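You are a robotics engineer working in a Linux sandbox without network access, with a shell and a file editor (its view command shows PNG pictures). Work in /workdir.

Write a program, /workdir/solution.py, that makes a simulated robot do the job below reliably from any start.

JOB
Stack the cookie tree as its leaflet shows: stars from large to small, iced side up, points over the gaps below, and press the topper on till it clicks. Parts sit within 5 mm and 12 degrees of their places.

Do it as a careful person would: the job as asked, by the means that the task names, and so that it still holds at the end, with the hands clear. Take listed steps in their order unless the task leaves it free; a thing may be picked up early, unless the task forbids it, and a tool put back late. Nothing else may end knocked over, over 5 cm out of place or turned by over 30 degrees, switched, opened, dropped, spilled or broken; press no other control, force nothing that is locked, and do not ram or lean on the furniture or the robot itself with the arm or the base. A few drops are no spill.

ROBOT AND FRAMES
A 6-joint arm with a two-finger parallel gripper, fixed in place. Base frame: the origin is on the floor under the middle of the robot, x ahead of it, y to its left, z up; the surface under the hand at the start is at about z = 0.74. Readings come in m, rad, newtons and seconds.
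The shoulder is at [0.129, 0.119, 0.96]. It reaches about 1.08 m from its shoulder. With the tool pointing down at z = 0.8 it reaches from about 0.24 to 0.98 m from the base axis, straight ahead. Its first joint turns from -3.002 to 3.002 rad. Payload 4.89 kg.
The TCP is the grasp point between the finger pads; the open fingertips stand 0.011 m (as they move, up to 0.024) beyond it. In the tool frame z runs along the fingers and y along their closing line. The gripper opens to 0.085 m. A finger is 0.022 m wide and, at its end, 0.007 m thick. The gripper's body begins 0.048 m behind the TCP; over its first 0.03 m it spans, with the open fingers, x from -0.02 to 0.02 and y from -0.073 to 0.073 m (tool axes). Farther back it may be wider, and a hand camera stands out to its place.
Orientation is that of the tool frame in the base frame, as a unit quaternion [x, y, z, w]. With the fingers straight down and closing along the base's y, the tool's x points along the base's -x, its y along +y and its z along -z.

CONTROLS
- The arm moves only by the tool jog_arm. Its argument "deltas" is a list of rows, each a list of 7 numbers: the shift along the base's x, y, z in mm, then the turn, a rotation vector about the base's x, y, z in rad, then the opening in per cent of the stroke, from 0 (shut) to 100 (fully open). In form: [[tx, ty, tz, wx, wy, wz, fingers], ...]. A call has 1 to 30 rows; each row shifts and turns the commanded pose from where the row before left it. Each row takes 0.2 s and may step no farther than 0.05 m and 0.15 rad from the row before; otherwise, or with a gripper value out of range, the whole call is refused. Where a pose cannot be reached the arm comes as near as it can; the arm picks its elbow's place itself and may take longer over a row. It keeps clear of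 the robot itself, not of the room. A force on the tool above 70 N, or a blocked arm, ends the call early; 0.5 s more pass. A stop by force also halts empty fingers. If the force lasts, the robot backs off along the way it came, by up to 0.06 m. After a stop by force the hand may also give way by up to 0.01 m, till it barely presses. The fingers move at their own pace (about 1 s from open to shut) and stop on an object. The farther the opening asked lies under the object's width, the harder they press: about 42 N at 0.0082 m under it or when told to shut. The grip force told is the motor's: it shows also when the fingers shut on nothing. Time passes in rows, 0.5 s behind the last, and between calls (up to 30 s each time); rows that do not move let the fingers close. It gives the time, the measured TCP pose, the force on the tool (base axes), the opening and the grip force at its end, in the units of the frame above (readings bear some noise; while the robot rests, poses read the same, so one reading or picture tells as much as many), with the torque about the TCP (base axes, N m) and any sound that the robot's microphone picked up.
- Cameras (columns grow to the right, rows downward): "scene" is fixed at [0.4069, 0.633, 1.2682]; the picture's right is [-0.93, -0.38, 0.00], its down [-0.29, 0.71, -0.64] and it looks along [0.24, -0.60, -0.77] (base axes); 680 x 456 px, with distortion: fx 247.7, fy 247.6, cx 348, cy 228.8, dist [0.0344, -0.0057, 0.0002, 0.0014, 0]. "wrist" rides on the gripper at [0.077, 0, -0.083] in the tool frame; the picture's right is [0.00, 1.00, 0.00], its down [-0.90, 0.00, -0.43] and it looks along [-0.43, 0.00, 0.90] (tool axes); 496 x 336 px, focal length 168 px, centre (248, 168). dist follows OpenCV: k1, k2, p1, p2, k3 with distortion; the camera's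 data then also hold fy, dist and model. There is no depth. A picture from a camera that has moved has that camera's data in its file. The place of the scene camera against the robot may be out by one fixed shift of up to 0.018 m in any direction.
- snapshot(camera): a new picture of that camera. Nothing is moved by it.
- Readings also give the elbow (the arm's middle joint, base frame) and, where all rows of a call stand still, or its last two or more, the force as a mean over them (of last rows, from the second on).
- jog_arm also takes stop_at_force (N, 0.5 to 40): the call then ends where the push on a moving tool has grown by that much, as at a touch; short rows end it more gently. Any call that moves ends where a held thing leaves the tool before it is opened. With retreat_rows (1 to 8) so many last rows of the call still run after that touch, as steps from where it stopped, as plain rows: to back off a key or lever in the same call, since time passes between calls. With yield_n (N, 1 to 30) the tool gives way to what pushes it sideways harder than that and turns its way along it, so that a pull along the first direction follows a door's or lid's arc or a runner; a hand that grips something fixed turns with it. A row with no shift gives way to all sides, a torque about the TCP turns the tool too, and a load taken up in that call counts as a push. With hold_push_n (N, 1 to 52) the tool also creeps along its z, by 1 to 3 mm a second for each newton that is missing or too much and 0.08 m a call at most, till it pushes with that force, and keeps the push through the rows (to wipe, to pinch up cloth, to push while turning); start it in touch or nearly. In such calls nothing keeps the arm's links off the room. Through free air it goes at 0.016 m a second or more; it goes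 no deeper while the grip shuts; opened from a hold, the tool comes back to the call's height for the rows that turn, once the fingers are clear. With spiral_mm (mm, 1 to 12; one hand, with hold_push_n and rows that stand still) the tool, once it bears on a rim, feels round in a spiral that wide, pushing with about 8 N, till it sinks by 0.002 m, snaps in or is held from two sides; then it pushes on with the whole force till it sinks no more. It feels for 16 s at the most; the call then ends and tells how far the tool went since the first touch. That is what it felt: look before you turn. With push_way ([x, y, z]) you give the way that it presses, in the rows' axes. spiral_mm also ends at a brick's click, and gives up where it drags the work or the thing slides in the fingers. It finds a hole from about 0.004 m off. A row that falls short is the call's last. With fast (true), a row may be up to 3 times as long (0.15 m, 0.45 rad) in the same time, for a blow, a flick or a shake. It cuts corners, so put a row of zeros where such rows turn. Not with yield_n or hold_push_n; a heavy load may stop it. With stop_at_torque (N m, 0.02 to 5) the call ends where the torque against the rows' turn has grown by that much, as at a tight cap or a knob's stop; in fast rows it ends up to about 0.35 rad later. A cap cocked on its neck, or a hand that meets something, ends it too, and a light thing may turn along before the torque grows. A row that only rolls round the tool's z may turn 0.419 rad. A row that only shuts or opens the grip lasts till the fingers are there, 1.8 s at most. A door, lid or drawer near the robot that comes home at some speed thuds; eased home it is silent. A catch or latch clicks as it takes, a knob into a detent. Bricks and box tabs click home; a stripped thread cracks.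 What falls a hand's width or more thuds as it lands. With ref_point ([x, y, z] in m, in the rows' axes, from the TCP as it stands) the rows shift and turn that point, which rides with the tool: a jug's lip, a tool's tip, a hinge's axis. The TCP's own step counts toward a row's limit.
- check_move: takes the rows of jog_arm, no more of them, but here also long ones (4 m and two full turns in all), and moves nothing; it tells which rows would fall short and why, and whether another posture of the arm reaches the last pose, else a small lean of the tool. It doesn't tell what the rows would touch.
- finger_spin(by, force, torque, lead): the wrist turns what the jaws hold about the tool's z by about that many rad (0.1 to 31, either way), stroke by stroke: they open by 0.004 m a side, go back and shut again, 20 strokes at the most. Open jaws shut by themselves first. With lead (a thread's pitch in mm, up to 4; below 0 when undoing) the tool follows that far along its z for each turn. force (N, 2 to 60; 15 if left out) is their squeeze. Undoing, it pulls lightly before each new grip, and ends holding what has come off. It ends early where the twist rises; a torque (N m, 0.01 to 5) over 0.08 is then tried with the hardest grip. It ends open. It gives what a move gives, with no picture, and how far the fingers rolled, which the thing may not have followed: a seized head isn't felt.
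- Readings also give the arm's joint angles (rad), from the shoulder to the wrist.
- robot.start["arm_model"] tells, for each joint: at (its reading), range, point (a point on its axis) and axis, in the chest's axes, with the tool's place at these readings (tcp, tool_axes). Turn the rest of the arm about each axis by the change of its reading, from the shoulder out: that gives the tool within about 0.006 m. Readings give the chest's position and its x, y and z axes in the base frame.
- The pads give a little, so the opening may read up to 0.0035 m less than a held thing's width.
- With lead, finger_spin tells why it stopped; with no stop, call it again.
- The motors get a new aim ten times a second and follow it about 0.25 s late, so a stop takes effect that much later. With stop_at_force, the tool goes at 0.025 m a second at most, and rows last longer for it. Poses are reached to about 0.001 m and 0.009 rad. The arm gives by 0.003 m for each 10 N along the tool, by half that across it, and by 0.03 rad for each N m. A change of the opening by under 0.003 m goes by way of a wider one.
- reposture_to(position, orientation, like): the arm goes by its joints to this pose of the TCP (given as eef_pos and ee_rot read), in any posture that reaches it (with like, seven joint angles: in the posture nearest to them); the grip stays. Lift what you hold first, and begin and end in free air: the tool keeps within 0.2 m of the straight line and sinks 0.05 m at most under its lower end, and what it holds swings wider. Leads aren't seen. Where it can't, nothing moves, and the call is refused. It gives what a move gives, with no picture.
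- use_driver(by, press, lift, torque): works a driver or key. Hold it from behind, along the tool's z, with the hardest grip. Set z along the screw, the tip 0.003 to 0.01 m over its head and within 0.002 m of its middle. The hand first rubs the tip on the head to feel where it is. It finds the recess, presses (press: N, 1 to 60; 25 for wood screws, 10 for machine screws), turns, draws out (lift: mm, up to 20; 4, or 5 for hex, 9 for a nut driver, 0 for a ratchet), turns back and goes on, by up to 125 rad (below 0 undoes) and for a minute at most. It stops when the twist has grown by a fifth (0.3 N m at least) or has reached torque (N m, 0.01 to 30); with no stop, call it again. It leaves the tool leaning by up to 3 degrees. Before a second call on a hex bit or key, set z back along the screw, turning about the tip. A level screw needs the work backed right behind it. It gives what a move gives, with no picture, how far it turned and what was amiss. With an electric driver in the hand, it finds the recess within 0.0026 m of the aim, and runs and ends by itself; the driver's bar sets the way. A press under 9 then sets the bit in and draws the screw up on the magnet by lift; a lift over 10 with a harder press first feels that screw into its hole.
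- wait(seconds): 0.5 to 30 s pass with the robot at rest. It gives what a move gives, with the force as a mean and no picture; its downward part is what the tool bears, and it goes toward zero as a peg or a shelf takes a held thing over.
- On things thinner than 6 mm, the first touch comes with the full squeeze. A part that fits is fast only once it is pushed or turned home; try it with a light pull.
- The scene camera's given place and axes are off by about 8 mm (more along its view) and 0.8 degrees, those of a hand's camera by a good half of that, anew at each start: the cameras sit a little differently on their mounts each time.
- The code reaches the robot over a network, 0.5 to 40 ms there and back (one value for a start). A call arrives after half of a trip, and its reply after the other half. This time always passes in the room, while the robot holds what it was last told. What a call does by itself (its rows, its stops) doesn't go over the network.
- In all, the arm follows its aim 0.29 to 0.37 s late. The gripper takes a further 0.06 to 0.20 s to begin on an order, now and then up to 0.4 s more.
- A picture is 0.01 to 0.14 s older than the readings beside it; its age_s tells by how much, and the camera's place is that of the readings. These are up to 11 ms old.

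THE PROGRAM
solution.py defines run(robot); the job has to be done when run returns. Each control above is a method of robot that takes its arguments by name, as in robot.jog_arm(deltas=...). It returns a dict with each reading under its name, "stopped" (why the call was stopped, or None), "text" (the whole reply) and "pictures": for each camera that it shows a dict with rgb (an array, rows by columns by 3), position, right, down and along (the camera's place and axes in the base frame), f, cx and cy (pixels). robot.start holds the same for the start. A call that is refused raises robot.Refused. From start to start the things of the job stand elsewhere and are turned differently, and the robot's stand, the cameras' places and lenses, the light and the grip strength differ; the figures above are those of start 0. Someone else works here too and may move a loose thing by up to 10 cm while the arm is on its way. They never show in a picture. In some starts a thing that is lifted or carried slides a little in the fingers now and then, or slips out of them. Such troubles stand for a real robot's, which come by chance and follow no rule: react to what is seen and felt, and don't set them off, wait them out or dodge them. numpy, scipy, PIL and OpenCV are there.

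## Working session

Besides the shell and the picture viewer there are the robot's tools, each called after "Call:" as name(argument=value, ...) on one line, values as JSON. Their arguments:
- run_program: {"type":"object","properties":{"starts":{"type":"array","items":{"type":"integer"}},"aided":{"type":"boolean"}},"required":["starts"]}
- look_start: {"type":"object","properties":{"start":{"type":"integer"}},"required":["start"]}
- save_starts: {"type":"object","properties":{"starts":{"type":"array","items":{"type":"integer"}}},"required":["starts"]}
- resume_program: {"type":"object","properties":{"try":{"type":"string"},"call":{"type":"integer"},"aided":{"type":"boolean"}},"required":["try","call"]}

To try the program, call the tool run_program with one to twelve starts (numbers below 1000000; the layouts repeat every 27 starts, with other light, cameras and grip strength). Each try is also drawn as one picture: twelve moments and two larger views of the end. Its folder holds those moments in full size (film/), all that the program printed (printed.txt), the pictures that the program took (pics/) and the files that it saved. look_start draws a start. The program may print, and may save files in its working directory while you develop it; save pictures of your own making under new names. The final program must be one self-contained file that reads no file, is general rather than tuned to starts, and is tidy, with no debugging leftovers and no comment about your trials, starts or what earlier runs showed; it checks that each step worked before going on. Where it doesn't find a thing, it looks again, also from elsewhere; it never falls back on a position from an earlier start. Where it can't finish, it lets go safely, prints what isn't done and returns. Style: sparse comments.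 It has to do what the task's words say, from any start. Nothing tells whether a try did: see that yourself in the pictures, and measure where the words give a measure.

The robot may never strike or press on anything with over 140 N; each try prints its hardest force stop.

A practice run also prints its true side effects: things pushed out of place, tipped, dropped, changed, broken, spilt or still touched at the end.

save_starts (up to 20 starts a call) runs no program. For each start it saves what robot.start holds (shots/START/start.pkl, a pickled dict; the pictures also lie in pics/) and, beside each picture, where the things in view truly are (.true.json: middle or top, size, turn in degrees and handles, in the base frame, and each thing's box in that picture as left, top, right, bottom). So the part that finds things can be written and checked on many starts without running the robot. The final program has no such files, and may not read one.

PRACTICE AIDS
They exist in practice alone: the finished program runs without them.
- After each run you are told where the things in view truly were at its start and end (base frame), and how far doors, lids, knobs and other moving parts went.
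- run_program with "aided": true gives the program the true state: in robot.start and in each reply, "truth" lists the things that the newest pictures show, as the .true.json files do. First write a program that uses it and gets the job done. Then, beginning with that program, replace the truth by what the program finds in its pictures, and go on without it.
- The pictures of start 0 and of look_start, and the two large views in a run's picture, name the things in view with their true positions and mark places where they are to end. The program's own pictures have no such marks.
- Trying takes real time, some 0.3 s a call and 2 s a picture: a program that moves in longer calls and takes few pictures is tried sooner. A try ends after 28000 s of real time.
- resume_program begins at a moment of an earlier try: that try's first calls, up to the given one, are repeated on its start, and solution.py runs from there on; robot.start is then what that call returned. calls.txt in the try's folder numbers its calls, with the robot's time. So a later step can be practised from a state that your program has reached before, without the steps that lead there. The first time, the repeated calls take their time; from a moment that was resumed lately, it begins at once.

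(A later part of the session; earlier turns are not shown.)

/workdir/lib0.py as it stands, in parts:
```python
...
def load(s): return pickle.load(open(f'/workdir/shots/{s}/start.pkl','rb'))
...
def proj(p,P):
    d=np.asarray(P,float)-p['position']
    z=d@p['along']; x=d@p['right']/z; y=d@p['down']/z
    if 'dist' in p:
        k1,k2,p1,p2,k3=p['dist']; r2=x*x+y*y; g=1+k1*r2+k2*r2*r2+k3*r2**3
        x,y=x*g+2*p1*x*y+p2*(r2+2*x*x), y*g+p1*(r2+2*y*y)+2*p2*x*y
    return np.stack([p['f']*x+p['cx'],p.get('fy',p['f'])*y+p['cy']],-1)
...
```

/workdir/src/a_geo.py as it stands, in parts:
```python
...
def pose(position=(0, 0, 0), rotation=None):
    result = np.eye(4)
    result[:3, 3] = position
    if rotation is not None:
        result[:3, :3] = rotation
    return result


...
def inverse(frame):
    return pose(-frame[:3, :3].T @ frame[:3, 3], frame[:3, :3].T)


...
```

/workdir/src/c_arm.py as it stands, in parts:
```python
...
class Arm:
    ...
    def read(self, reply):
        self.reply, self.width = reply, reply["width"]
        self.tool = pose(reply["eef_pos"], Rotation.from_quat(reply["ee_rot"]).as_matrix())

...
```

```bash
cd /workdir && ls && wc -l src/* && cat src/a_geo.py
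```

```text
__pycache__
build.sh
exp_head.py
kin_test.py
lib0.py
pics
runs
shots
solution.py
src
start0
  245 src/a_geo.py
  123 src/b_room.py
   51 src/c_arm.py
   40 src/x_collect.py
  459 total
"""Stack the cookie tree: a ring and a star in turn, large to small, then the topper."""
import itertools

import cv2
import numpy as np
from scipy.spatial.transform import Rotation

TABLE = 0.74
BOARD_THICK = 0.008
BASE_RADIUS, BASE_THICK = 0.075, 0.020
ROD_RADIUS, ROD_TOP = 0.004, 0.219
RING_RADIUS, RING_THICK = 0.012, 0.011
STAR_RADII = [0.057 - 0.005 * k for k in range(8)]
STAR_THICK, STAR_TIP = 0.012, 0.0025
SOCKET_RADIUS, TOPPER_HEIGHT, PLATE_THICK = 0.010, 0.046, 0.009

STROKE = 0.0853
PAD = 0.011
SHOULDER = np.array([0.06, 0.0, 0.96])
UP = np.array([0.0, 0.0, 1.0])
DOWN = np.diag([-1.0, 1.0, -1.0])


class GiveUp(Exception):
    pass


# ---------------------------------------------------------------- poses

def pose(position=(0, 0, 0), rotation=None):
    result = np.eye(4)
    result[:3, 3] = position
    if rotation is not None:
        result[:3, :3] = rotation
    return result


def spin(axis, degrees):
    return Rotation.from_euler(axis, degrees, degrees=True).as_matrix()


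def aim(heading, tilt):
    """Tool axes with the fingers leaning towards heading and the camera behind them."""
    return spin("ZY", [heading, -tilt]) @ DOWN


def twist(six):
    return pose(six[:3], Rotation.from_rotvec(six[3:]).as_matrix())


def shifted(frame, shift):
    return pose(frame[:3, 3] + shift, frame[:3, :3])


def inverse(frame):
    return pose(-frame[:3, :3].T @ frame[:3, 3], frame[:3, :3].T)


def carry(frame, points):
    return points @ np.swapaxes(frame[..., :3, :3], -1, -2) + frame[..., None, :3, 3]


def unit(vectors):
    return vectors / (np.linalg.norm(vectors, axis=-1, keepdims=True) + 1e-12)


def wrap(degrees, period=360.0):
    return (degrees + period / 2) % period - period / 2


def level(heading):
    return np.array([np.cos(np.radians(heading)), np.sin(np.radians(heading)), 0.0])


def yaw_of(frame):
    return np.degrees(np.arctan2(frame[1, 0], frame[0, 0]))


def lean_of(frame):
    return np.degrees(np.arccos(np.clip(frame[2, 2], -1, 1)))


def bearing(point):
    return np.degrees(np.arctan2(point[1], point[0] - SHOULDER[0]))


def apart(a, b):
    return np.linalg.norm((a[:3, 3] - b[:3, 3])[:2])


def tool_angles(frame):
    angles = Rotation.from_matrix(frame[:3, :3] @ DOWN).as_euler("ZYX", degrees=True)
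    outward = bearing(frame[:3, 3])
    angles[0] = outward + wrap(angles[0] - outward)
    return angles


def line(start, end, step, turn=7.0, ease=False):
    """Tool poses from start (left out) to end; the wrist never turns through its limit."""
    a, b = tool_angles(start), tool_angles(end)
    length = max(np.linalg.norm(end[:3, 3] - start[:3, 3]) / step, np.abs(b - a).sum() / turn)
    count = int(length * (1.3 if ease else 1.0)) + 1
    share = np.arange(1, count + 1)[:, None] / count
    if ease:
        share = 0.4 * share + 0.6 * share ** 2 * (3 - 2 * share)
    poses = np.tile(np.eye(4), (count, 1, 1))
    poses[:, :3, :3] = spin("ZYX", a + share * (b - a)) @ DOWN
    poses[:, :3, 3] = start[:3, 3] + share * (end[:3, 3] - start[:3, 3])
    return poses


# ---------------------------------------------------------------- shapes

def circle(radius, z, count=32):
    angle = np.arange(count) * 2 * np.pi / count
    return np.c_[radius * np.cos(angle), radius * np.sin(angle), np.full(count, z)]


def prism(outline, shift):
    return np.vstack([outline, outline + shift])


def corners(box):
    return np.array(list(itertools.product(*box)))


def star_outline(radius, valley, tip, points=6):
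    half = np.pi / points
    point = np.array([[valley * np.cos(half), -valley * np.sin(half), 0],
                      [radius, -tip, 0], [radius, tip, 0]])
    return np.vstack([point @ spin("z", k * 360 / points).T for k in range(points)])


def star_pieces(outline, shift):
    points = [np.roll(outline, -k, axis=0)[:4] for k in range(0, len(outline), 3)]
    return [prism(flat, shift) for flat in points + [outline[::3]]]


class Shape:
    """Convex pieces and closed surface lines, each with the kind of edge it shows."""

    def __init__(self, kind, radius, height, pieces, lines=()):
        self.kind, self.radius, self.height = kind, radius, height
        self.pieces, self.lines = pieces, lines
        self.points = np.vstack([piece for piece, _ in pieces])


def star_shape(radius):
    outline = star_outline(radius, max(0.44 * radius, 0.013), STAR_TIP)
    pieces = [(piece, "warm") for piece in star_pieces(outline, STAR_THICK * UP)]
    icing = 0.84 * outline + (STAR_THICK + 0.0003) * UP
    return Shape("star", radius, STAR_THICK, pieces, [(icing, "icing")])


def ring_shape():
    rim = circle(RING_RADIUS, 0)
    lines = [(rim + RING_THICK * UP, "any"), (circle(0.005, RING_THICK - 0.0015, 16), "hole")]
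    return Shape("ring", RING_RADIUS, RING_THICK, [(prism(rim, RING_THICK * UP), "any")], lines)


def topper_shape():
    socket = np.vstack([prism(circle(SOCKET_RADIUS, 0), 0.014 * UP), circle(0.006, 0.019)])
    outline = star_outline(0.017, 0.0085, 0.0005, 5) @ spin("y", -90).T
    outline += [PLATE_THICK / -2, 0, TOPPER_HEIGHT - 0.017]
    pieces = [socket] + star_pieces(outline, [PLATE_THICK, 0, 0])
    return Shape("topper", 0.016, TOPPER_HEIGHT, [(piece, "warm") for piece in pieces])


def stand_shape():
    rod = np.vstack([circle(ROD_RADIUS, BASE_THICK), circle(ROD_RADIUS, ROD_TOP - 0.002),
                     circle(0.0022, ROD_TOP)])
    base = prism(circle(BASE_RADIUS, 0, 64), BASE_THICK * UP)
    return Shape("stand", BASE_RADIUS, ROD_TOP, [(rod, "warm"), (base, "any")])


STARS = [star_shape(radius) for radius in STAR_RADII]
RING, TOPPER, STAND = ring_shape(), topper_shape(), stand_shape()


class Thing:
    """A shape whose frame stands in the middle of its underside."""

    def __init__(self, shape, frame):
        self.shape, self.frame = shape, frame

    @property
    def middle(self):
        return self.frame[:3, 3] + self.frame[:3, 2] * self.shape.height / 2


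def fingertip(opening):
    """How far the fingertips stand beyond the TCP; they swing on an arc."""
    return np.sqrt(0.05706 ** 2 - (opening / 2 - 0.0052) ** 2) - 0.0323


def hand_boxes(opening):
    """Boxes in the tool frame; the first four are the fingers."""
    tip, y = fingertip(opening), opening / 2
    finger = [((-PAD, PAD), (y, y + 0.0075), (tip - 0.037, tip)),
              ((-PAD, PAD), (y, y + 0.014), (tip - 0.037, tip - 0.008))]
    knuckle = [((-0.02, 0.02), (y - 0.004, y + 0.031), (-0.07, tip - 0.033))]
    body = [((-0.02, 0.02), (-0.04, 0.04), (-0.09, -0.048)),
            ((-0.02, 0.02), (-0.068, 0.068), (-0.115, -0.065)),
            ((-0.039, 0.039), (-0.039, 0.039), (-0.2, -0.092)),
            ((-0.057, -0.03), (-0.023, 0.023), (-0.125, -0.095)),
            ((0.062, 0.104), (-0.018, 0.018), (-0.122, -0.086)),
            ((0.035, 0.07), (-0.01, 0.01), (-0.135, -0.105))]

    def both(boxes):
        return boxes + [(xs, (-ys[1], -ys[0]), zs) for xs, ys, zs in boxes]

    return np.array(both(finger) + both(knuckle) + body)


def box_skin(box, spacing):
    axes = [np.linspace(low, high, int((high - low) / spacing) + 2) for low, high in box]
    grid = np.stack(np.meshgrid(*axes), -1).reshape(-1, 3)
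    return grid[((grid == box[:, 0]) | (grid == box[:, 1])).any(1)]


def arm_links(tools):
    """Whether each tool pose is in easy reach, and the links as (end, end, radius)."""
    along = tools[:, :3, 2]
    wrist = tools[:, :3, 3] - 0.242 * along
    offset = wrist - SHOULDER
    span = np.hypot(offset[:, 0], offset[:, 1])
    swing = np.arctan2(offset[:, 1], offset[:, 0]) - np.arcsin(0.134 / np.maximum(span, 0.14))
    out = np.c_[np.cos(swing), np.sin(swing), 0 * swing]
    side = np.cross(UP, out)
    back = np.cross(side, along)
    knee = wrist + 0.1 * unit(back)
    ahead, rise = ((knee - SHOULDER) * out).sum(1), knee[:, 2] - SHOULDER[2]
    stretch = np.hypot(ahead, rise)
    slope = np.arctan2(rise, ahead) + np.arccos(
        np.clip((0.425 ** 2 - 0.392 ** 2 + stretch ** 2) / (0.85 * stretch), -1, 1))
    elbow = SHOULDER + 0.425 * (out * np.cos(slope)[:, None] + UP * np.sin(slope)[:, None])
    roll = (tools[:, :3, 1] * side).sum(1)
    easy = ((stretch < 0.811) & (ahead > 0.16) & (span > 0.27) & (roll > -0.96)
            & (np.linalg.norm(back, axis=1) > 0.4))
    links = [(SHOULDER + 0.138 * side, elbow + 0.138 * side, 0.06),
             (elbow, elbow + 0.14 * side, 0.065),
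             (elbow + 0.007 * side, knee - 0.127 * side, 0.06),
             (knee - 0.147 * side, knee, 0.056), (knee, wrist, 0.056)]
    return easy, links
```

```bash
cd /workdir && cat src/b_room.py src/c_arm.py src/x_collect.py lib0.py build.sh
```

```text
# ---------------------------------------------------------------- free space

CELL = 0.002
GRID_X, GRID_Y = np.arange(0.1, 1.3, CELL), np.arange(-0.8, 1.0, CELL)
GRID = np.stack(np.meshgrid(GRID_X, GRID_Y, indexing="ij"), -1)


def cell_of(points):
    index = np.rint((points[..., :2] - GRID[0, 0]) / CELL).astype(int)
    return np.clip(index[..., 0], 0, len(GRID_X) - 1), np.clip(index[..., 1], 0, len(GRID_Y) - 1)


def disc(radius):
    reach = int(round(radius / CELL))
    return cv2.getStructuringElement(cv2.MORPH_ELLIPSE, (2 * reach + 1,) * 2)


def paint(image, points, value):
    """Fill the outline of a convex piece into a map of the table."""
    cells = (points[:, 1::-1] - GRID[0, 0, ::-1]) / CELL
    cv2.fillConvexPoly(image, cv2.convexHull(np.rint(cells * 16).astype(np.int32)), value, shift=4)


class Space:
    """A height map of what stands on the table, and the rod."""

    def __init__(self, ground, things=(), stand=None):
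        height = ground.copy()
        pieces = [carry(thing.frame, piece) for thing in things for piece, _ in thing.shape.pieces]
        self.rod = None
        if stand is not None:
            pieces.append(carry(stand.frame, STAND.pieces[1][0]))
            self.rod = stand.frame[:3, 3] + np.linspace(BASE_THICK, ROD_TOP, 41)[:, None] * UP
        layer = np.zeros_like(height)
        for piece in sorted(pieces, key=lambda piece: piece[:, 2].max()):
            paint(layer, piece, float(piece[:, 2].max()))
        self.height = np.maximum(height, layer)
        self.grown = {}

    def under(self, points, margin):
        if margin not in self.grown:
            kernel = disc(margin) if margin < 0.02 else np.ones(disc(margin).shape, np.uint8)
            self.grown[margin] = cv2.dilate(self.height, kernel)
        return self.grown[margin][cell_of(points)]

    def above(self, tools, points, margin, gap):
        points = carry(tools, points)
        return (points[..., 2] - self.under(points, margin)).min(1) > gap

    def arm_free(self, tools, slack):
        free, links = arm_links(tools)
        for a, b, radius in links:
            spine = a[:, None] + np.linspace(0, 1, 6)[:, None] * (b - a)[:, None]
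            free &= (spine[..., 2] - self.under(spine, 0.05)).min(1) > radius
            if self.rod is not None:
                to_rod, axis = self.rod[::4] - a[:, None], (b - a)[:, None]
                share = np.clip((to_rod * axis).sum(2) / (axis ** 2).sum(2), 0, 1)
                distance = np.linalg.norm(to_rod - share[..., None] * axis, axis=2).min(1)
                free &= distance > radius + 0.012 + slack
        return free

    def rod_gap(self, tools, boxes):
        if self.rod is None:
            return np.ones(len(tools))
        rod = ((self.rod - tools[:, None, :3, 3]) @ tools[:, :3, :3])[:, :, None]
        outside = np.maximum(np.maximum(boxes[..., 0] - rod, rod - boxes[..., 1]), 0)
        return np.linalg.norm(outside, axis=3).min((1, 2)) - ROD_RADIUS

    def free(self, tools, opening, load=None, margin=0.002, gap=0.0):
        """Which tool poses keep arm, hand and load (a Thing in the tool frame) off everything."""
        tools = np.reshape(tools, (-1, 4, 4))
        free = self.arm_free(tools, gap)
        tools, boxes = tools[free], hand_boxes(opening)
        if not len(tools):
            return free
        fingers = np.vstack([box_skin(box, 0.005) for box in boxes[:4]])
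        body = np.vstack([box_skin(box, 0.02) for box in boxes[4:]])
        clear = self.above(tools, fingers, margin, gap) & self.above(tools, body, 0.01, gap + 0.002)
        if load is not None:
            points = carry(load.frame, load.shape.points)
            clear &= self.above(tools, points, 0.01, gap)
            boxes = np.vstack([boxes, [np.c_[points.min(0), points.max(0)]]])
        free[free] = clear & (self.rod_gap(tools, boxes) > 0.004 + gap)
        return free

    def route(self, start, goal, opening, load=None):
        """Corner poses of a free way from start to goal, or None."""
        def passable(a, b):
            poses = line(a, b, 0.01, 4.0)
            from_ends = np.min([np.linalg.norm(poses[:, :3, 3] - end[:3, 3], axis=1)
                                for end in (start, goal)], axis=0)
            far = from_ends > 0.04
            leaving = np.linalg.norm(poses[:, :3, 3] - start[:3, 3], axis=1) < 0.04
            near = ~far & ~(leaving & hemmed_in & (b[2, 3] > a[2, 3] + 0.02))
            return (self.free(poses[far], opening, load, 0.01, 0.01).all()
                    and self.free(poses[near], opening, load, 0.004, 0.001).all())

        def exits(end):
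            inward = -level(bearing(end[:3, 3]))
            upright = aim(tool_angles(end)[0], 15)
            for height in (end[2, 3] + 0.04, 0.9, 1.02, 1.08):
                for pull, rotation in itertools.product((0, 0.06, 0.15, -0.06), (end[:3, :3], upright)):
                    if height >= end[2, 3]:
                        yield pose(end[:3, 3] + (height - end[2, 3]) * UP + pull * inward, rotation)

        def length(way):
            return sum(np.linalg.norm(b[:3, 3] - a[:3, 3]) + 0.03 for a, b in zip(way, way[1:]))

        hemmed_in = not self.free(start, opening, load, 0.004, 0.001)[0]
        if passable(start, goal):
            return [goal]
        firsts = [start] + [p for p in exits(start) if passable(start, p)]
        lasts = [goal] + [p for p in exits(goal) if passable(p, goal)]
        ways = sorted(([start, a, b, goal] for a in firsts for b in lasts), key=length)
        hub = pose((0.55, 0.15, 1.06), aim(10, 10))
        for middle in ([], [hub]):
            for _, a, b, _ in ways[:: 1 + len(ways) // 150]:
                way = [a] + middle + [b]
                if all(passable(p, q) for p, q in zip(way, way[1:])):
                    return [p for p in way if p is not start and p is not goal] + [goal]
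        return None


# ---------------------------------------------------------------- motion

class Arm:
    """Moves the tool by absolute poses."""

    def __init__(self, robot):
        self.robot = robot
        self.read(robot.start)
        self.target, self.opening = self.tool, STROKE
        self.clicked = False

    def read(self, reply):
        self.reply, self.width = reply, reply["width"]
        self.tool = pose(reply["eef_pos"], Rotation.from_quat(reply["ee_rot"]).as_matrix())

    def send(self, poses, **options):
        """Go through these poses; tells why the arm stopped early, if it did."""
        for first in range(0, len(poses), 30):
            rows = []
            for step in poses[first:first + 30]:
                turn = Rotation.from_matrix(step[:3, :3] @ self.target[:3, :3].T).as_rotvec()
                shift = 1000 * (step[:3, 3] - self.target[:3, 3])
                rows.append([float(v) for v in (*shift, *turn, min(100, 100 * self.opening / STROKE))])
                self.target = step
            self.read(self.robot.jog_arm(deltas=rows, **options))
            self.clicked |= "click" in self.reply["text"].lower()
            if self.reply["stopped"]:
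                self.target = self.tool
                return self.reply["stopped"]
        return None

    def follow(self, way, step=0.045):
        ends = [self.target] + list(way)
        poses = [p for a, b in zip(ends, ends[1:]) for p in (*line(a, b, step, ease=True), b)]
        return self.send(poses)

    def feel(self, goal, step, force):
        return self.send(list(line(self.target, goal, step)), stop_at_force=force)

    def grip(self, opening):
        self.opening = float(np.clip(opening, 0, STROKE))
        self.send([self.target])

    def settle(self, goal, tolerance=0.0005):
        """The joints stick a little: nudge until the readings agree with the goal."""
        for _ in range(6):
            error = goal[:3, 3] - self.tool[:3, 3]
            if np.linalg.norm(error) < tolerance or self.send([shifted(self.target, 0.7 * error)]):
                break


import pickle
def run(robot):
    arm=Arm(robot); L=[]; T={}
    def snap(tag,c='wrist'):
        r=robot.snapshot(camera=c)
        L.append((tag,{k:v for k,v in arm.reply.items() if k not in('pictures','truth')},r['pictures'][c],r['truth']))
        for t in r['truth']: T[(t['name'],tuple(t['centre']))]=t
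    for t in robot.start['truth']: T[(t['name'],tuple(t['centre']))]=t
    st=[t for t in T.values() if t['name']=='tree stand'][0]['centre']
    stand=Thing(STAND,pose((st[0],st[1],TABLE)))
    ground=np.full(GRID.shape[:2],TABLE+.02,np.float32)
    ground+=np.clip((GRID[...,0]-st[0]-.27)*1.5,0,.3).astype(np.float32)
    sp=Space(ground,[],stand)
    def go(p,tag,op=STROKE):
        if not sp.free(p,op,None,.004,.002)[0]: return False
        w=sp.route(arm.target,p,op)
        if w is None: print('no route',tag); return False
        arm.opening=op
        s=arm.follow(w+[p])
        if s: print(tag,s)
        snap(tag); return True
    S=stand.frame[:3,3]
    go(pose((.6,.15,1.12),aim(0,0)),'first')
    for dx,dy,h,t in ((-.12,-.28,0,0),(.1,-.28,-45,0),(.12,0,0,10),(.1,.28,50,0),(-.12,.28,0,0),(-.12,.1,90,0),(-.15,0,0,20),(-.12,-.1,-90,0)):
        p=S+[dx,dy,.29]
        for k in range(20):
            if go(pose(p-k*.015*level(bearing(p)),aim(h,t)),'survey'): break
    for h,t,b in ((-50,20,0),(10,35,0),(70,20,0),(10,0,0),(10,35,.03)):
        go(pose(S+(ROD_TOP+.045)*UP-b*level(h),aim(h,t)),'stand')
    things=[t for t in T.values() if t['name'] in('star cookie','fondant ring','sugar topper')]
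    things.sort(key=lambda t:t['centre'][1])
    for t in things:
        C=np.array(t['centre']); b=bearing(C); z=.075 if t['name']=='sugar topper' else .06
        for h0,t0 in ((-40,5),(40,20),(0,35)):
            c=sorted(itertools.product(range(-90,91,15),(5,20,35),(0,.04,.08)),key=lambda c:abs(c[0]-h0)+abs(c[1]-t0)+c[2]*600)
            for h,tl,bk in c:
                if go(pose(C+z*UP-bk*level(b+h),aim(b+h,tl)),('part',t['name'],tuple(C))): break
    print(len(things),[t for t in T.values() if t['name'] in('sugar topper','pastry board')],set(t['name'] for t in T.values()))
    pickle.dump(L,open('L.pkl','wb'))
import pickle,cv2,numpy as np,json
def load(s): return pickle.load(open(f'/workdir/shots/{s}/start.pkl','rb'))
def truth(s):
    T={}
    for c in ('scene','wrist'):
        for t in json.load(open(f'/workdir/shots/{s}/pics/000_{c}.true.json'))['things']:
            T[(t['name'],tuple(t['centre']))]=t
    return list(T.values())
def proj(p,P):
    d=np.asarray(P,float)-p['position']
    z=d@p['along']; x=d@p['right']/z; y=d@p['down']/z
    if 'dist' in p:
        k1,k2,p1,p2,k3=p['dist']; r2=x*x+y*y; g=1+k1*r2+k2*r2*r2+k3*r2**3
        x,y=x*g+2*p1*x*y+p2*(r2+2*x*x), y*g+p1*(r2+2*y*y)+2*p2*x*y
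    return np.stack([p['f']*x+p['cx'],p.get('fy',p['f'])*y+p['cy']],-1)
def ortho(p,x0,x1,y0,y1,z,res):
    xs=np.arange(x1,x0,-res); ys=np.arange(y1,y0,-res)
    X,Y=np.meshgrid(xs,ys,indexing='ij')
    uv=proj(p,np.stack([X,Y,np.full_like(X,z)],-1)).astype(np.float32)
    return cv2.remap(p['rgb'],uv[...,0],uv[...,1],cv2.INTER_CUBIC)
def pic(path):
    p={k:(np.array(v) if isinstance(v,list) else v) for k,v in json.load(open(path+'.json')).items()}
    p['rgb']=cv2.imread(path+'.png')[:,:,::-1].copy(); return p
def ray(p,u,v):
    d=p['along']+p['right']*(u-p['cx'])/p['f']+p['down']*(v-p['cy'])/p['f']; return d/np.linalg.norm(d)
def tri(obs):
    A=np.zeros((3,3));b=np.zeros(3)
    for p,u,v in obs:
        d=ray(p,u,v);M=np.eye(3)-np.outer(d,d);A+=M;b+=M@p['position']
    return np.linalg.solve(A,b)
#!/bin/bash
cd /workdir; cat "${@/#/src/}" > solution.py; python3 -m py_compile solution.py
```

```bash
cd /workdir && mkdir -p dev && cat > dev/sheet.py <<'E'
import sys,pickle,cv2,numpy as np
def sheet(ims,cols,name,scale=1):
    ims=[cv2.resize(i,None,fx=scale,fy=scale,interpolation=cv2.INTER_CUBIC if scale>1 else cv2.INTER_AREA) if scale!=1 else i for i in ims]
    h=max(i.shape[0] for i in ims);w=max(i.shape[1] for i in ims)
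    rows=(len(ims)+cols-1)//cols
    o=np.zeros((rows*h,cols*w,3),np.uint8)
    for k,i in enumerate(ims):
        if i.ndim==2: i=np.dstack([i]*3)
        o[k//cols*h:k//cols*h+i.shape[0],k%cols*w:k%cols*w+i.shape[1]]=i
    cv2.imwrite('/workdir/pics/'+name+'.png',o[:,:,::-1])
E
python3 - <<'E'
import sys; sys.path.insert(0,'dev')
from sheet import *
L=pickle.load(open('runs/008_start4/L.pkl','rb'))
print([ (i,l[0] if isinstance(l[0],str) else l[0][1]) for i,l in enumerate(L)])
print(L[0][2].keys(), L[0][1].keys())
for t in L[0][3]: print(t)
sheet([l[2]['rgb'] for l in L[:12]],3,'s1')
E
```

```text
[(0, 'first'), (1, 'survey'), (2, 'survey'), (3, 'survey'), (4, 'survey'), (5, 'survey'), (6, 'survey'), (7, 'survey'), (8, 'survey'), (9, 'stand'), (10, 'stand'), (11, 'stand'), (12, 'stand'), (13, 'stand'), (14, 'fondant ring'), (15, 'fondant ring'), (16, 'fondant ring'), (17, 'fondant ring'), (18, 'fondant ring'), (19, 'fondant ring'), (20, 'star cookie'), (21, 'star cookie'), (22, 'star cookie'), (23, 'fondant ring'), (24, 'fondant ring'), (25, 'fondant ring'), (26, 'star cookie'), (27, 'star cookie'), (28, 'star cookie'), (29, 'star cookie'), (30, 'star cookie'), (31, 'star cookie'), (32, 'star cookie'), (33, 'star cookie'), (34, 'star cookie'), (35, 'fondant ring'), (36, 'fondant ring'), (37, 'fondant ring'), (38, 'fondant ring'), (39, 'fondant ring'), (40, 'fondant ring'), (41, 'fondant ring'), (42, 'fondant ring'), (43, 'fondant ring'), (44, 'fondant ring'), (45, 'fondant ring'), (46, 'fondant ring'), (47, 'star cookie'), (48, 'star cookie'), (49, 'star cookie'), (50, 'star cookie'), (51, 'star cookie'), (52, 'star cookie'), (53, 'star cookie'), (54, 'star cookie'), (55, 'star cookie'), (56, 'fondant ring'), (57, 'fondant ring'), (58, 'fondant ring')]
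dict_keys(['position', 'right', 'down', 'along', 'f', 'cx', 'cy', 'age_s', 'rgb']) dict_keys(['stopped', 'text', 'time_s', 'eef_pos', 'ee_rot', 'contact_force', 'mean force', 'ft_torque', 'width', 'finger_force', 'joint angles', 'elbow', "joints allow a turn about the tool's z of", 'chest position', 'chest axes'])
{'name': 'tree stand', 'centre': [0.7, 0.19, 0.849], 'size': [0.15, 0.15, 0.219], 'yaw': -90.0, 'tilt': 0, 'foot_top_z': [0.74, 0.959]}
{'name': 'fondant ring', 'centre': [0.629, 0.569, 0.753], 'size': [0.024, 0.024, 0.011], 'yaw': -37.0, 'tilt': 0, 'foot_top_z': [0.748, 0.759]}
{'name': 'star cookie', 'centre': [0.884, 0.566, 0.754], 'size': [0.114, 0.101, 0.012], 'yaw': 101.0, 'tilt': 0, 'foot_top_z': [0.748, 0.76]}
{'name': 'fondant ring', 'centre': [0.491, 0.318, 0.745], 'size': [0.024, 0.024, 0.011], 'yaw': 77.0, 'tilt': 0, 'foot_top_z': [0.74, 0.751]}
{'name': 'star cookie', 'centre': [0.886, -0.157, 0.754], 'size': [0.104, 0.092, 0.012], 'yaw': -134.0, 'tilt': 0, 'foot_top_z': [0.748, 0.76]}
{'name': 'fondant ring', 'centre': [0.537, 0.263, 0.745], 'size': [0.024, 0.024, 0.011], 'yaw': -169.0, 'tilt': 0, 'foot_top_z': [0.74, 0.751]}
{'name': 'star cookie', 'centre': [0.858, 0.066, 0.754], 'size': [0.094, 0.083, 0.012], 'yaw': 8.0, 'tilt': 0, 'foot_top_z': [0.748, 0.76]}
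{'name': 'fondant ring', 'centre': [0.59, 0.239, 0.745], 'size': [0.024, 0.024, 0.011], 'yaw': -41.0, 'tilt': 0, 'foot_top_z': [0.74, 0.751]}
{'name': 'star cookie', 'centre': [0.737, 0.399, 0.754], 'size': [0.084, 0.075, 0.012], 'yaw': -50.0, 'tilt': 0, 'foot_top_z': [0.748, 0.76]}
{'name': 'fondant ring', 'centre': [0.554, -0.159, 0.745], 'size': [0.024, 0.024, 0.011], 'yaw': 122.0, 'tilt': 0, 'foot_top_z': [0.74, 0.751]}
{'name': 'star cookie', 'centre': [0.725, -0.14, 0.754], 'size': [0.074, 0.066, 0.012], 'yaw': 9.0, 'tilt': 0, 'foot_top_z': [0.748, 0.76]}
{'name': 'fondant ring', 'centre': [0.485, -0.151, 0.745], 'size': [0.024, 0.024, 0.011], 'yaw': -31.0, 'tilt': 0, 'foot_top_z': [0.74, 0.751]}
{'name': 'star cookie', 'centre': [0.566, 0.147, 0.746], 'size': [0.064, 0.057, 0.012], 'yaw': 76.0, 'tilt': 0, 'foot_top_z': [0.74, 0.752]}
{'name': 'fondant ring', 'centre': [0.854, 0.216, 0.745], 'size': [0.024, 0.024, 0.011], 'yaw': -118.0, 'tilt': 0, 'foot_top_z': [0.74, 0.751]}
{'name': 'star cookie', 'centre': [0.873, 0.366, 0.754], 'size': [0.054, 0.049, 0.012], 'yaw': 16.0, 'tilt': 0, 'foot_top_z': [0.748, 0.76]}
{'name': 'fondant ring', 'centre': [0.632, -0.197, 0.75], 'size': [0.024, 0.024, 0.011], 'yaw': -170.0, 'tilt': 29, 'foot_top_z': [0.739, 0.762]}
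```

View /workdir/pics/s1.png

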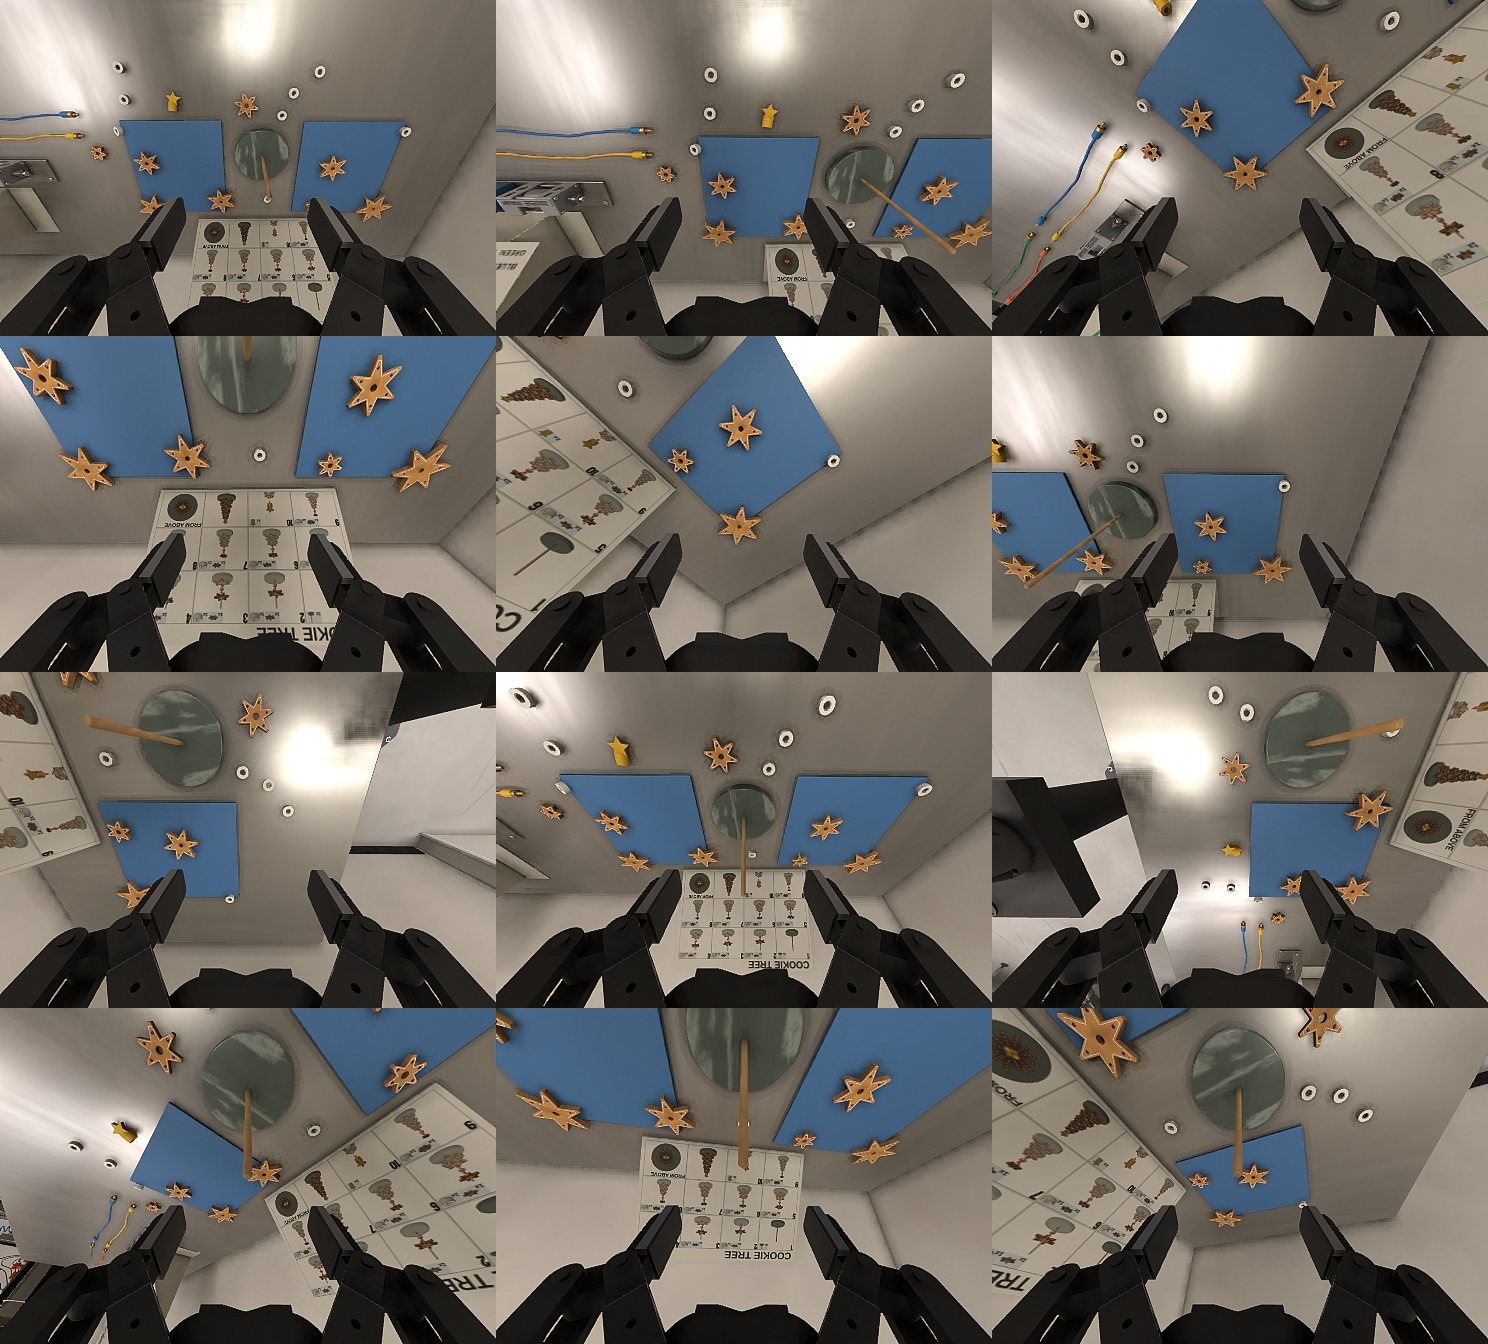

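```bash
cd /workdir && python3 - <<'E'
import sys; sys.path.insert(0,'dev')
from sheet import *
from lib0 import *
for s in (4,22):
    L=pickle.load(open(f'runs/008_start{s}/L.pkl','rb'))
    ims=[]
    for tag,r,p,t in L[14:]:
        u,v=proj(p,tag[2]); u=int(u);v=int(v)
        im=cv2.copyMakeBorder(p['rgb'],60,60,60,60,cv2.BORDER_CONSTANT)
        ims.append(im[v+5:v+115,u+5:u+115])
    sheet(ims,9,f's2_{s}',1.6)
E
```

```text
(no output)
```

View /workdir/pics/s2_4.png

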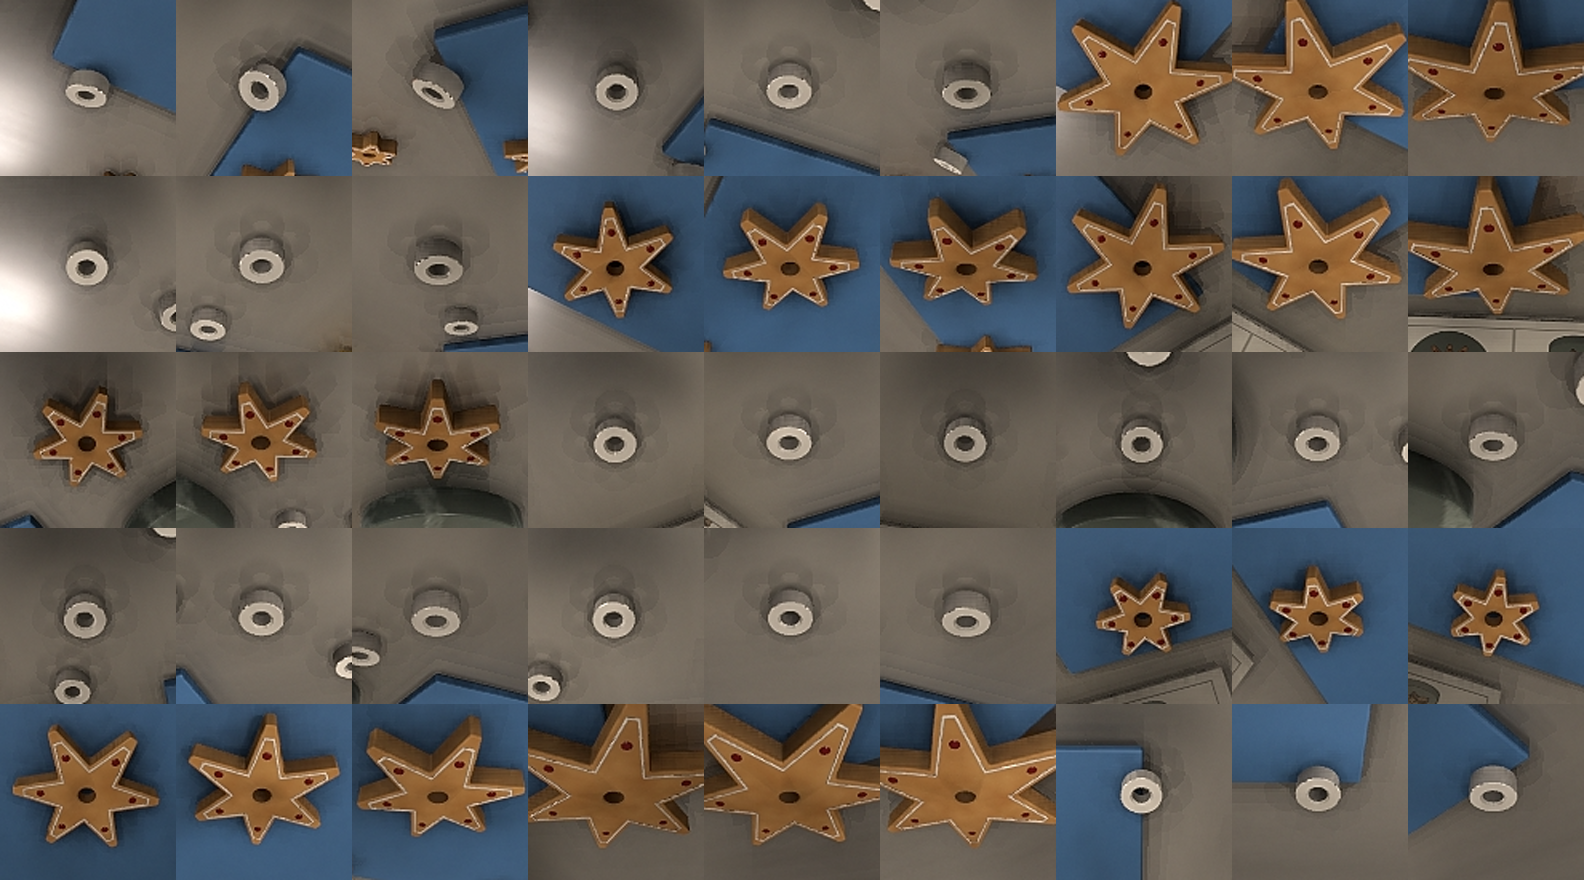

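View /workdir/pics/s2_22.png

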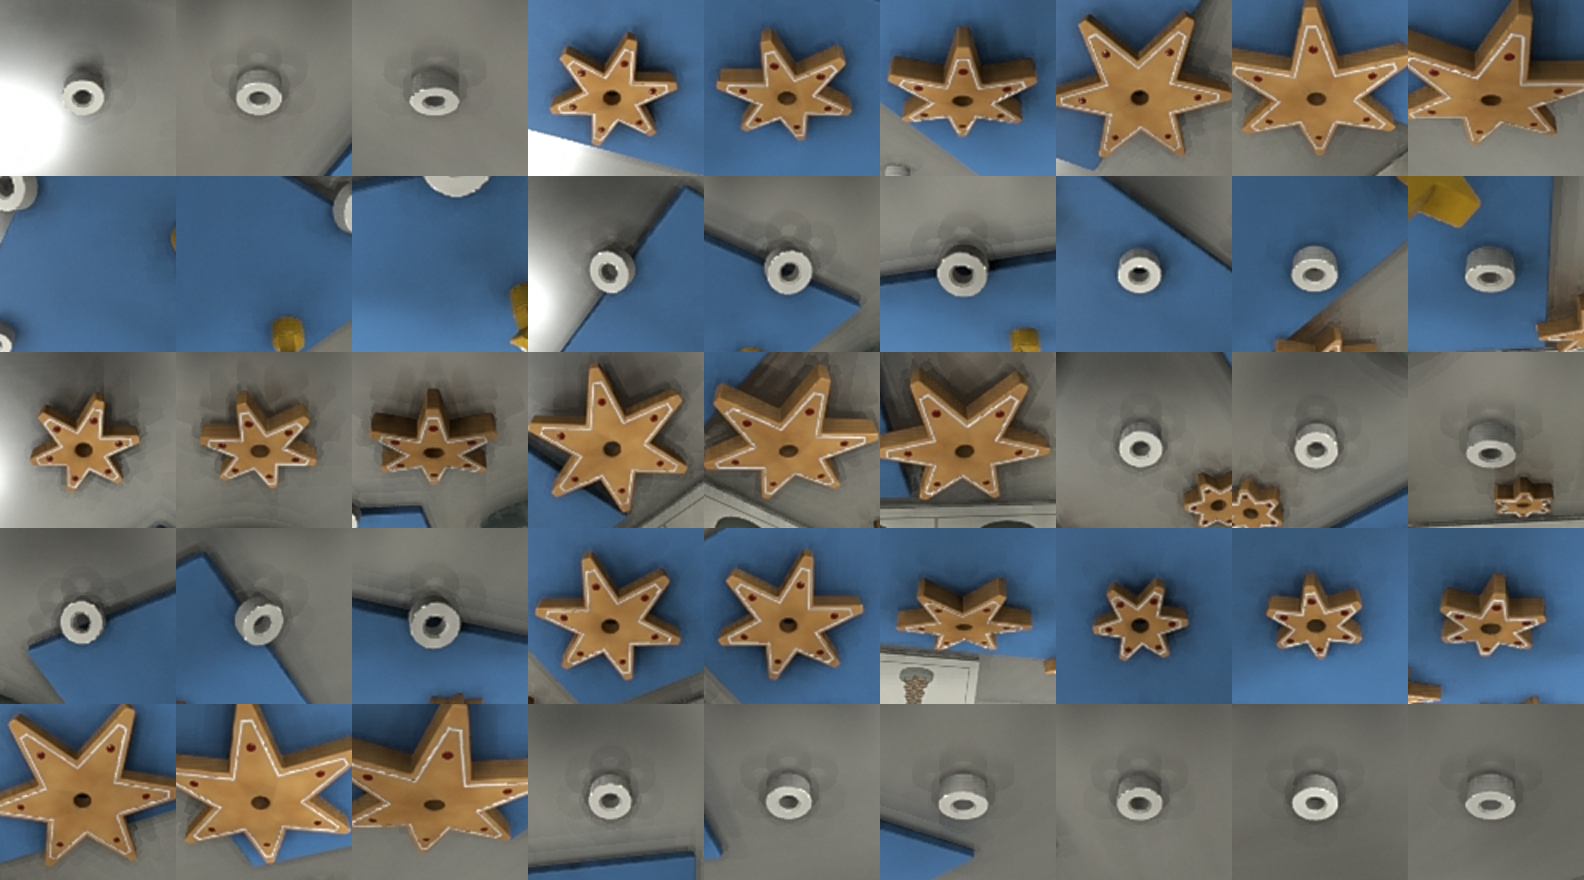

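```bash
cd /workdir && python3 - <<'E'
import sys; sys.path.insert(0,'dev')
from sheet import *
exec(open('src/a_geo.py').read())
np.set_printoptions(precision=4,suppress=True)
for s in (0,4,15,22):
    L=pickle.load(open(f'runs/008_start{s}/L.pkl','rb'))
    M=[]
    for tag,r,p,t in L:
        tool=pose(r['eef_pos'],Rotation.from_quat(r['ee_rot']).as_matrix())
        cam=pose(p['position'],np.c_[p['right'],p['down'],p['along']])
        m=inverse(tool)@cam
        M.append(np.r_[m[:3,3]*1000,Rotation.from_matrix(m[:3,:3]).as_rotvec(degrees=True)])
    M=np.array(M); print(s,M.mean(0),M.std(0),p['f'],p['cx'],p['cy'],type(p['position']))
print(L[5][1]['text'])
print(L[5][1]['eef_pos'],L[5][1]['ee_rot'],L[5][2]['position'],L[5][2]['right'])
E
```

```text
0 [ 77.0656  -0.5417 -83.4447 -19.9626 -19.9836  88.3871] [0.4672 0.4011 0.2184 0.0498 0.0454 0.045 ] 168.3 248.0 168.0 <class 'numpy.ndarray'>
4 [ 76.49    -0.4006 -83.2037 -19.8669 -20.0246  88.4477] [0.3585 0.3942 0.2045 0.0623 0.0821 0.0563] 168.3 248.0 168.0 <class 'numpy.ndarray'>
15 [ 77.232    0.1895 -83.407  -19.9416 -20.0404  88.4458] [0.3235 0.419  0.231  0.0533 0.0549 0.0517] 168.3 248.0 168.0 <class 'numpy.ndarray'>
22 [ 77.044   -0.4443 -83.3507 -20.0402 -19.9749  88.3497] [0.4323 0.3511 0.1684 0.0592 0.0622 0.0442] 168.3 248.0 168.0 <class 'numpy.ndarray'>
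time_s: 20.7
eef_pos: [0.5611, 0.3264, 1.0297]
ee_rot: [-0.003, 1.0, 0.001, 0.002]
contact_force: [-0.5, 0.2, -0.5]
mean force: [-0.2, 0.13, -0.3]
ft_torque: [0.02, -0.03, 0.02]
width: 0.0852
finger_force: 0.0
joint angles: [0.351, 0.246, 0.0, 1.585, 1.834, 1.571, 0.346]
elbow: [0.1551, 0.0404, 1.3712]
joints allow a turn about the tool's z of: [2.618, -3.316]
chest position: [-0.0001, -0.0, 0.9601]
chest axes: [[1.0, 0.0, 0.0], [0.0, 1.0, 0.0], [0.0, 0.0, 1.0]]
[0.5611, 0.3264, 1.0297] [-0.003, 1.0, 0.001, 0.002] [0.4837 0.3253 1.1126] [-0.0068  1.      0.0014]
```

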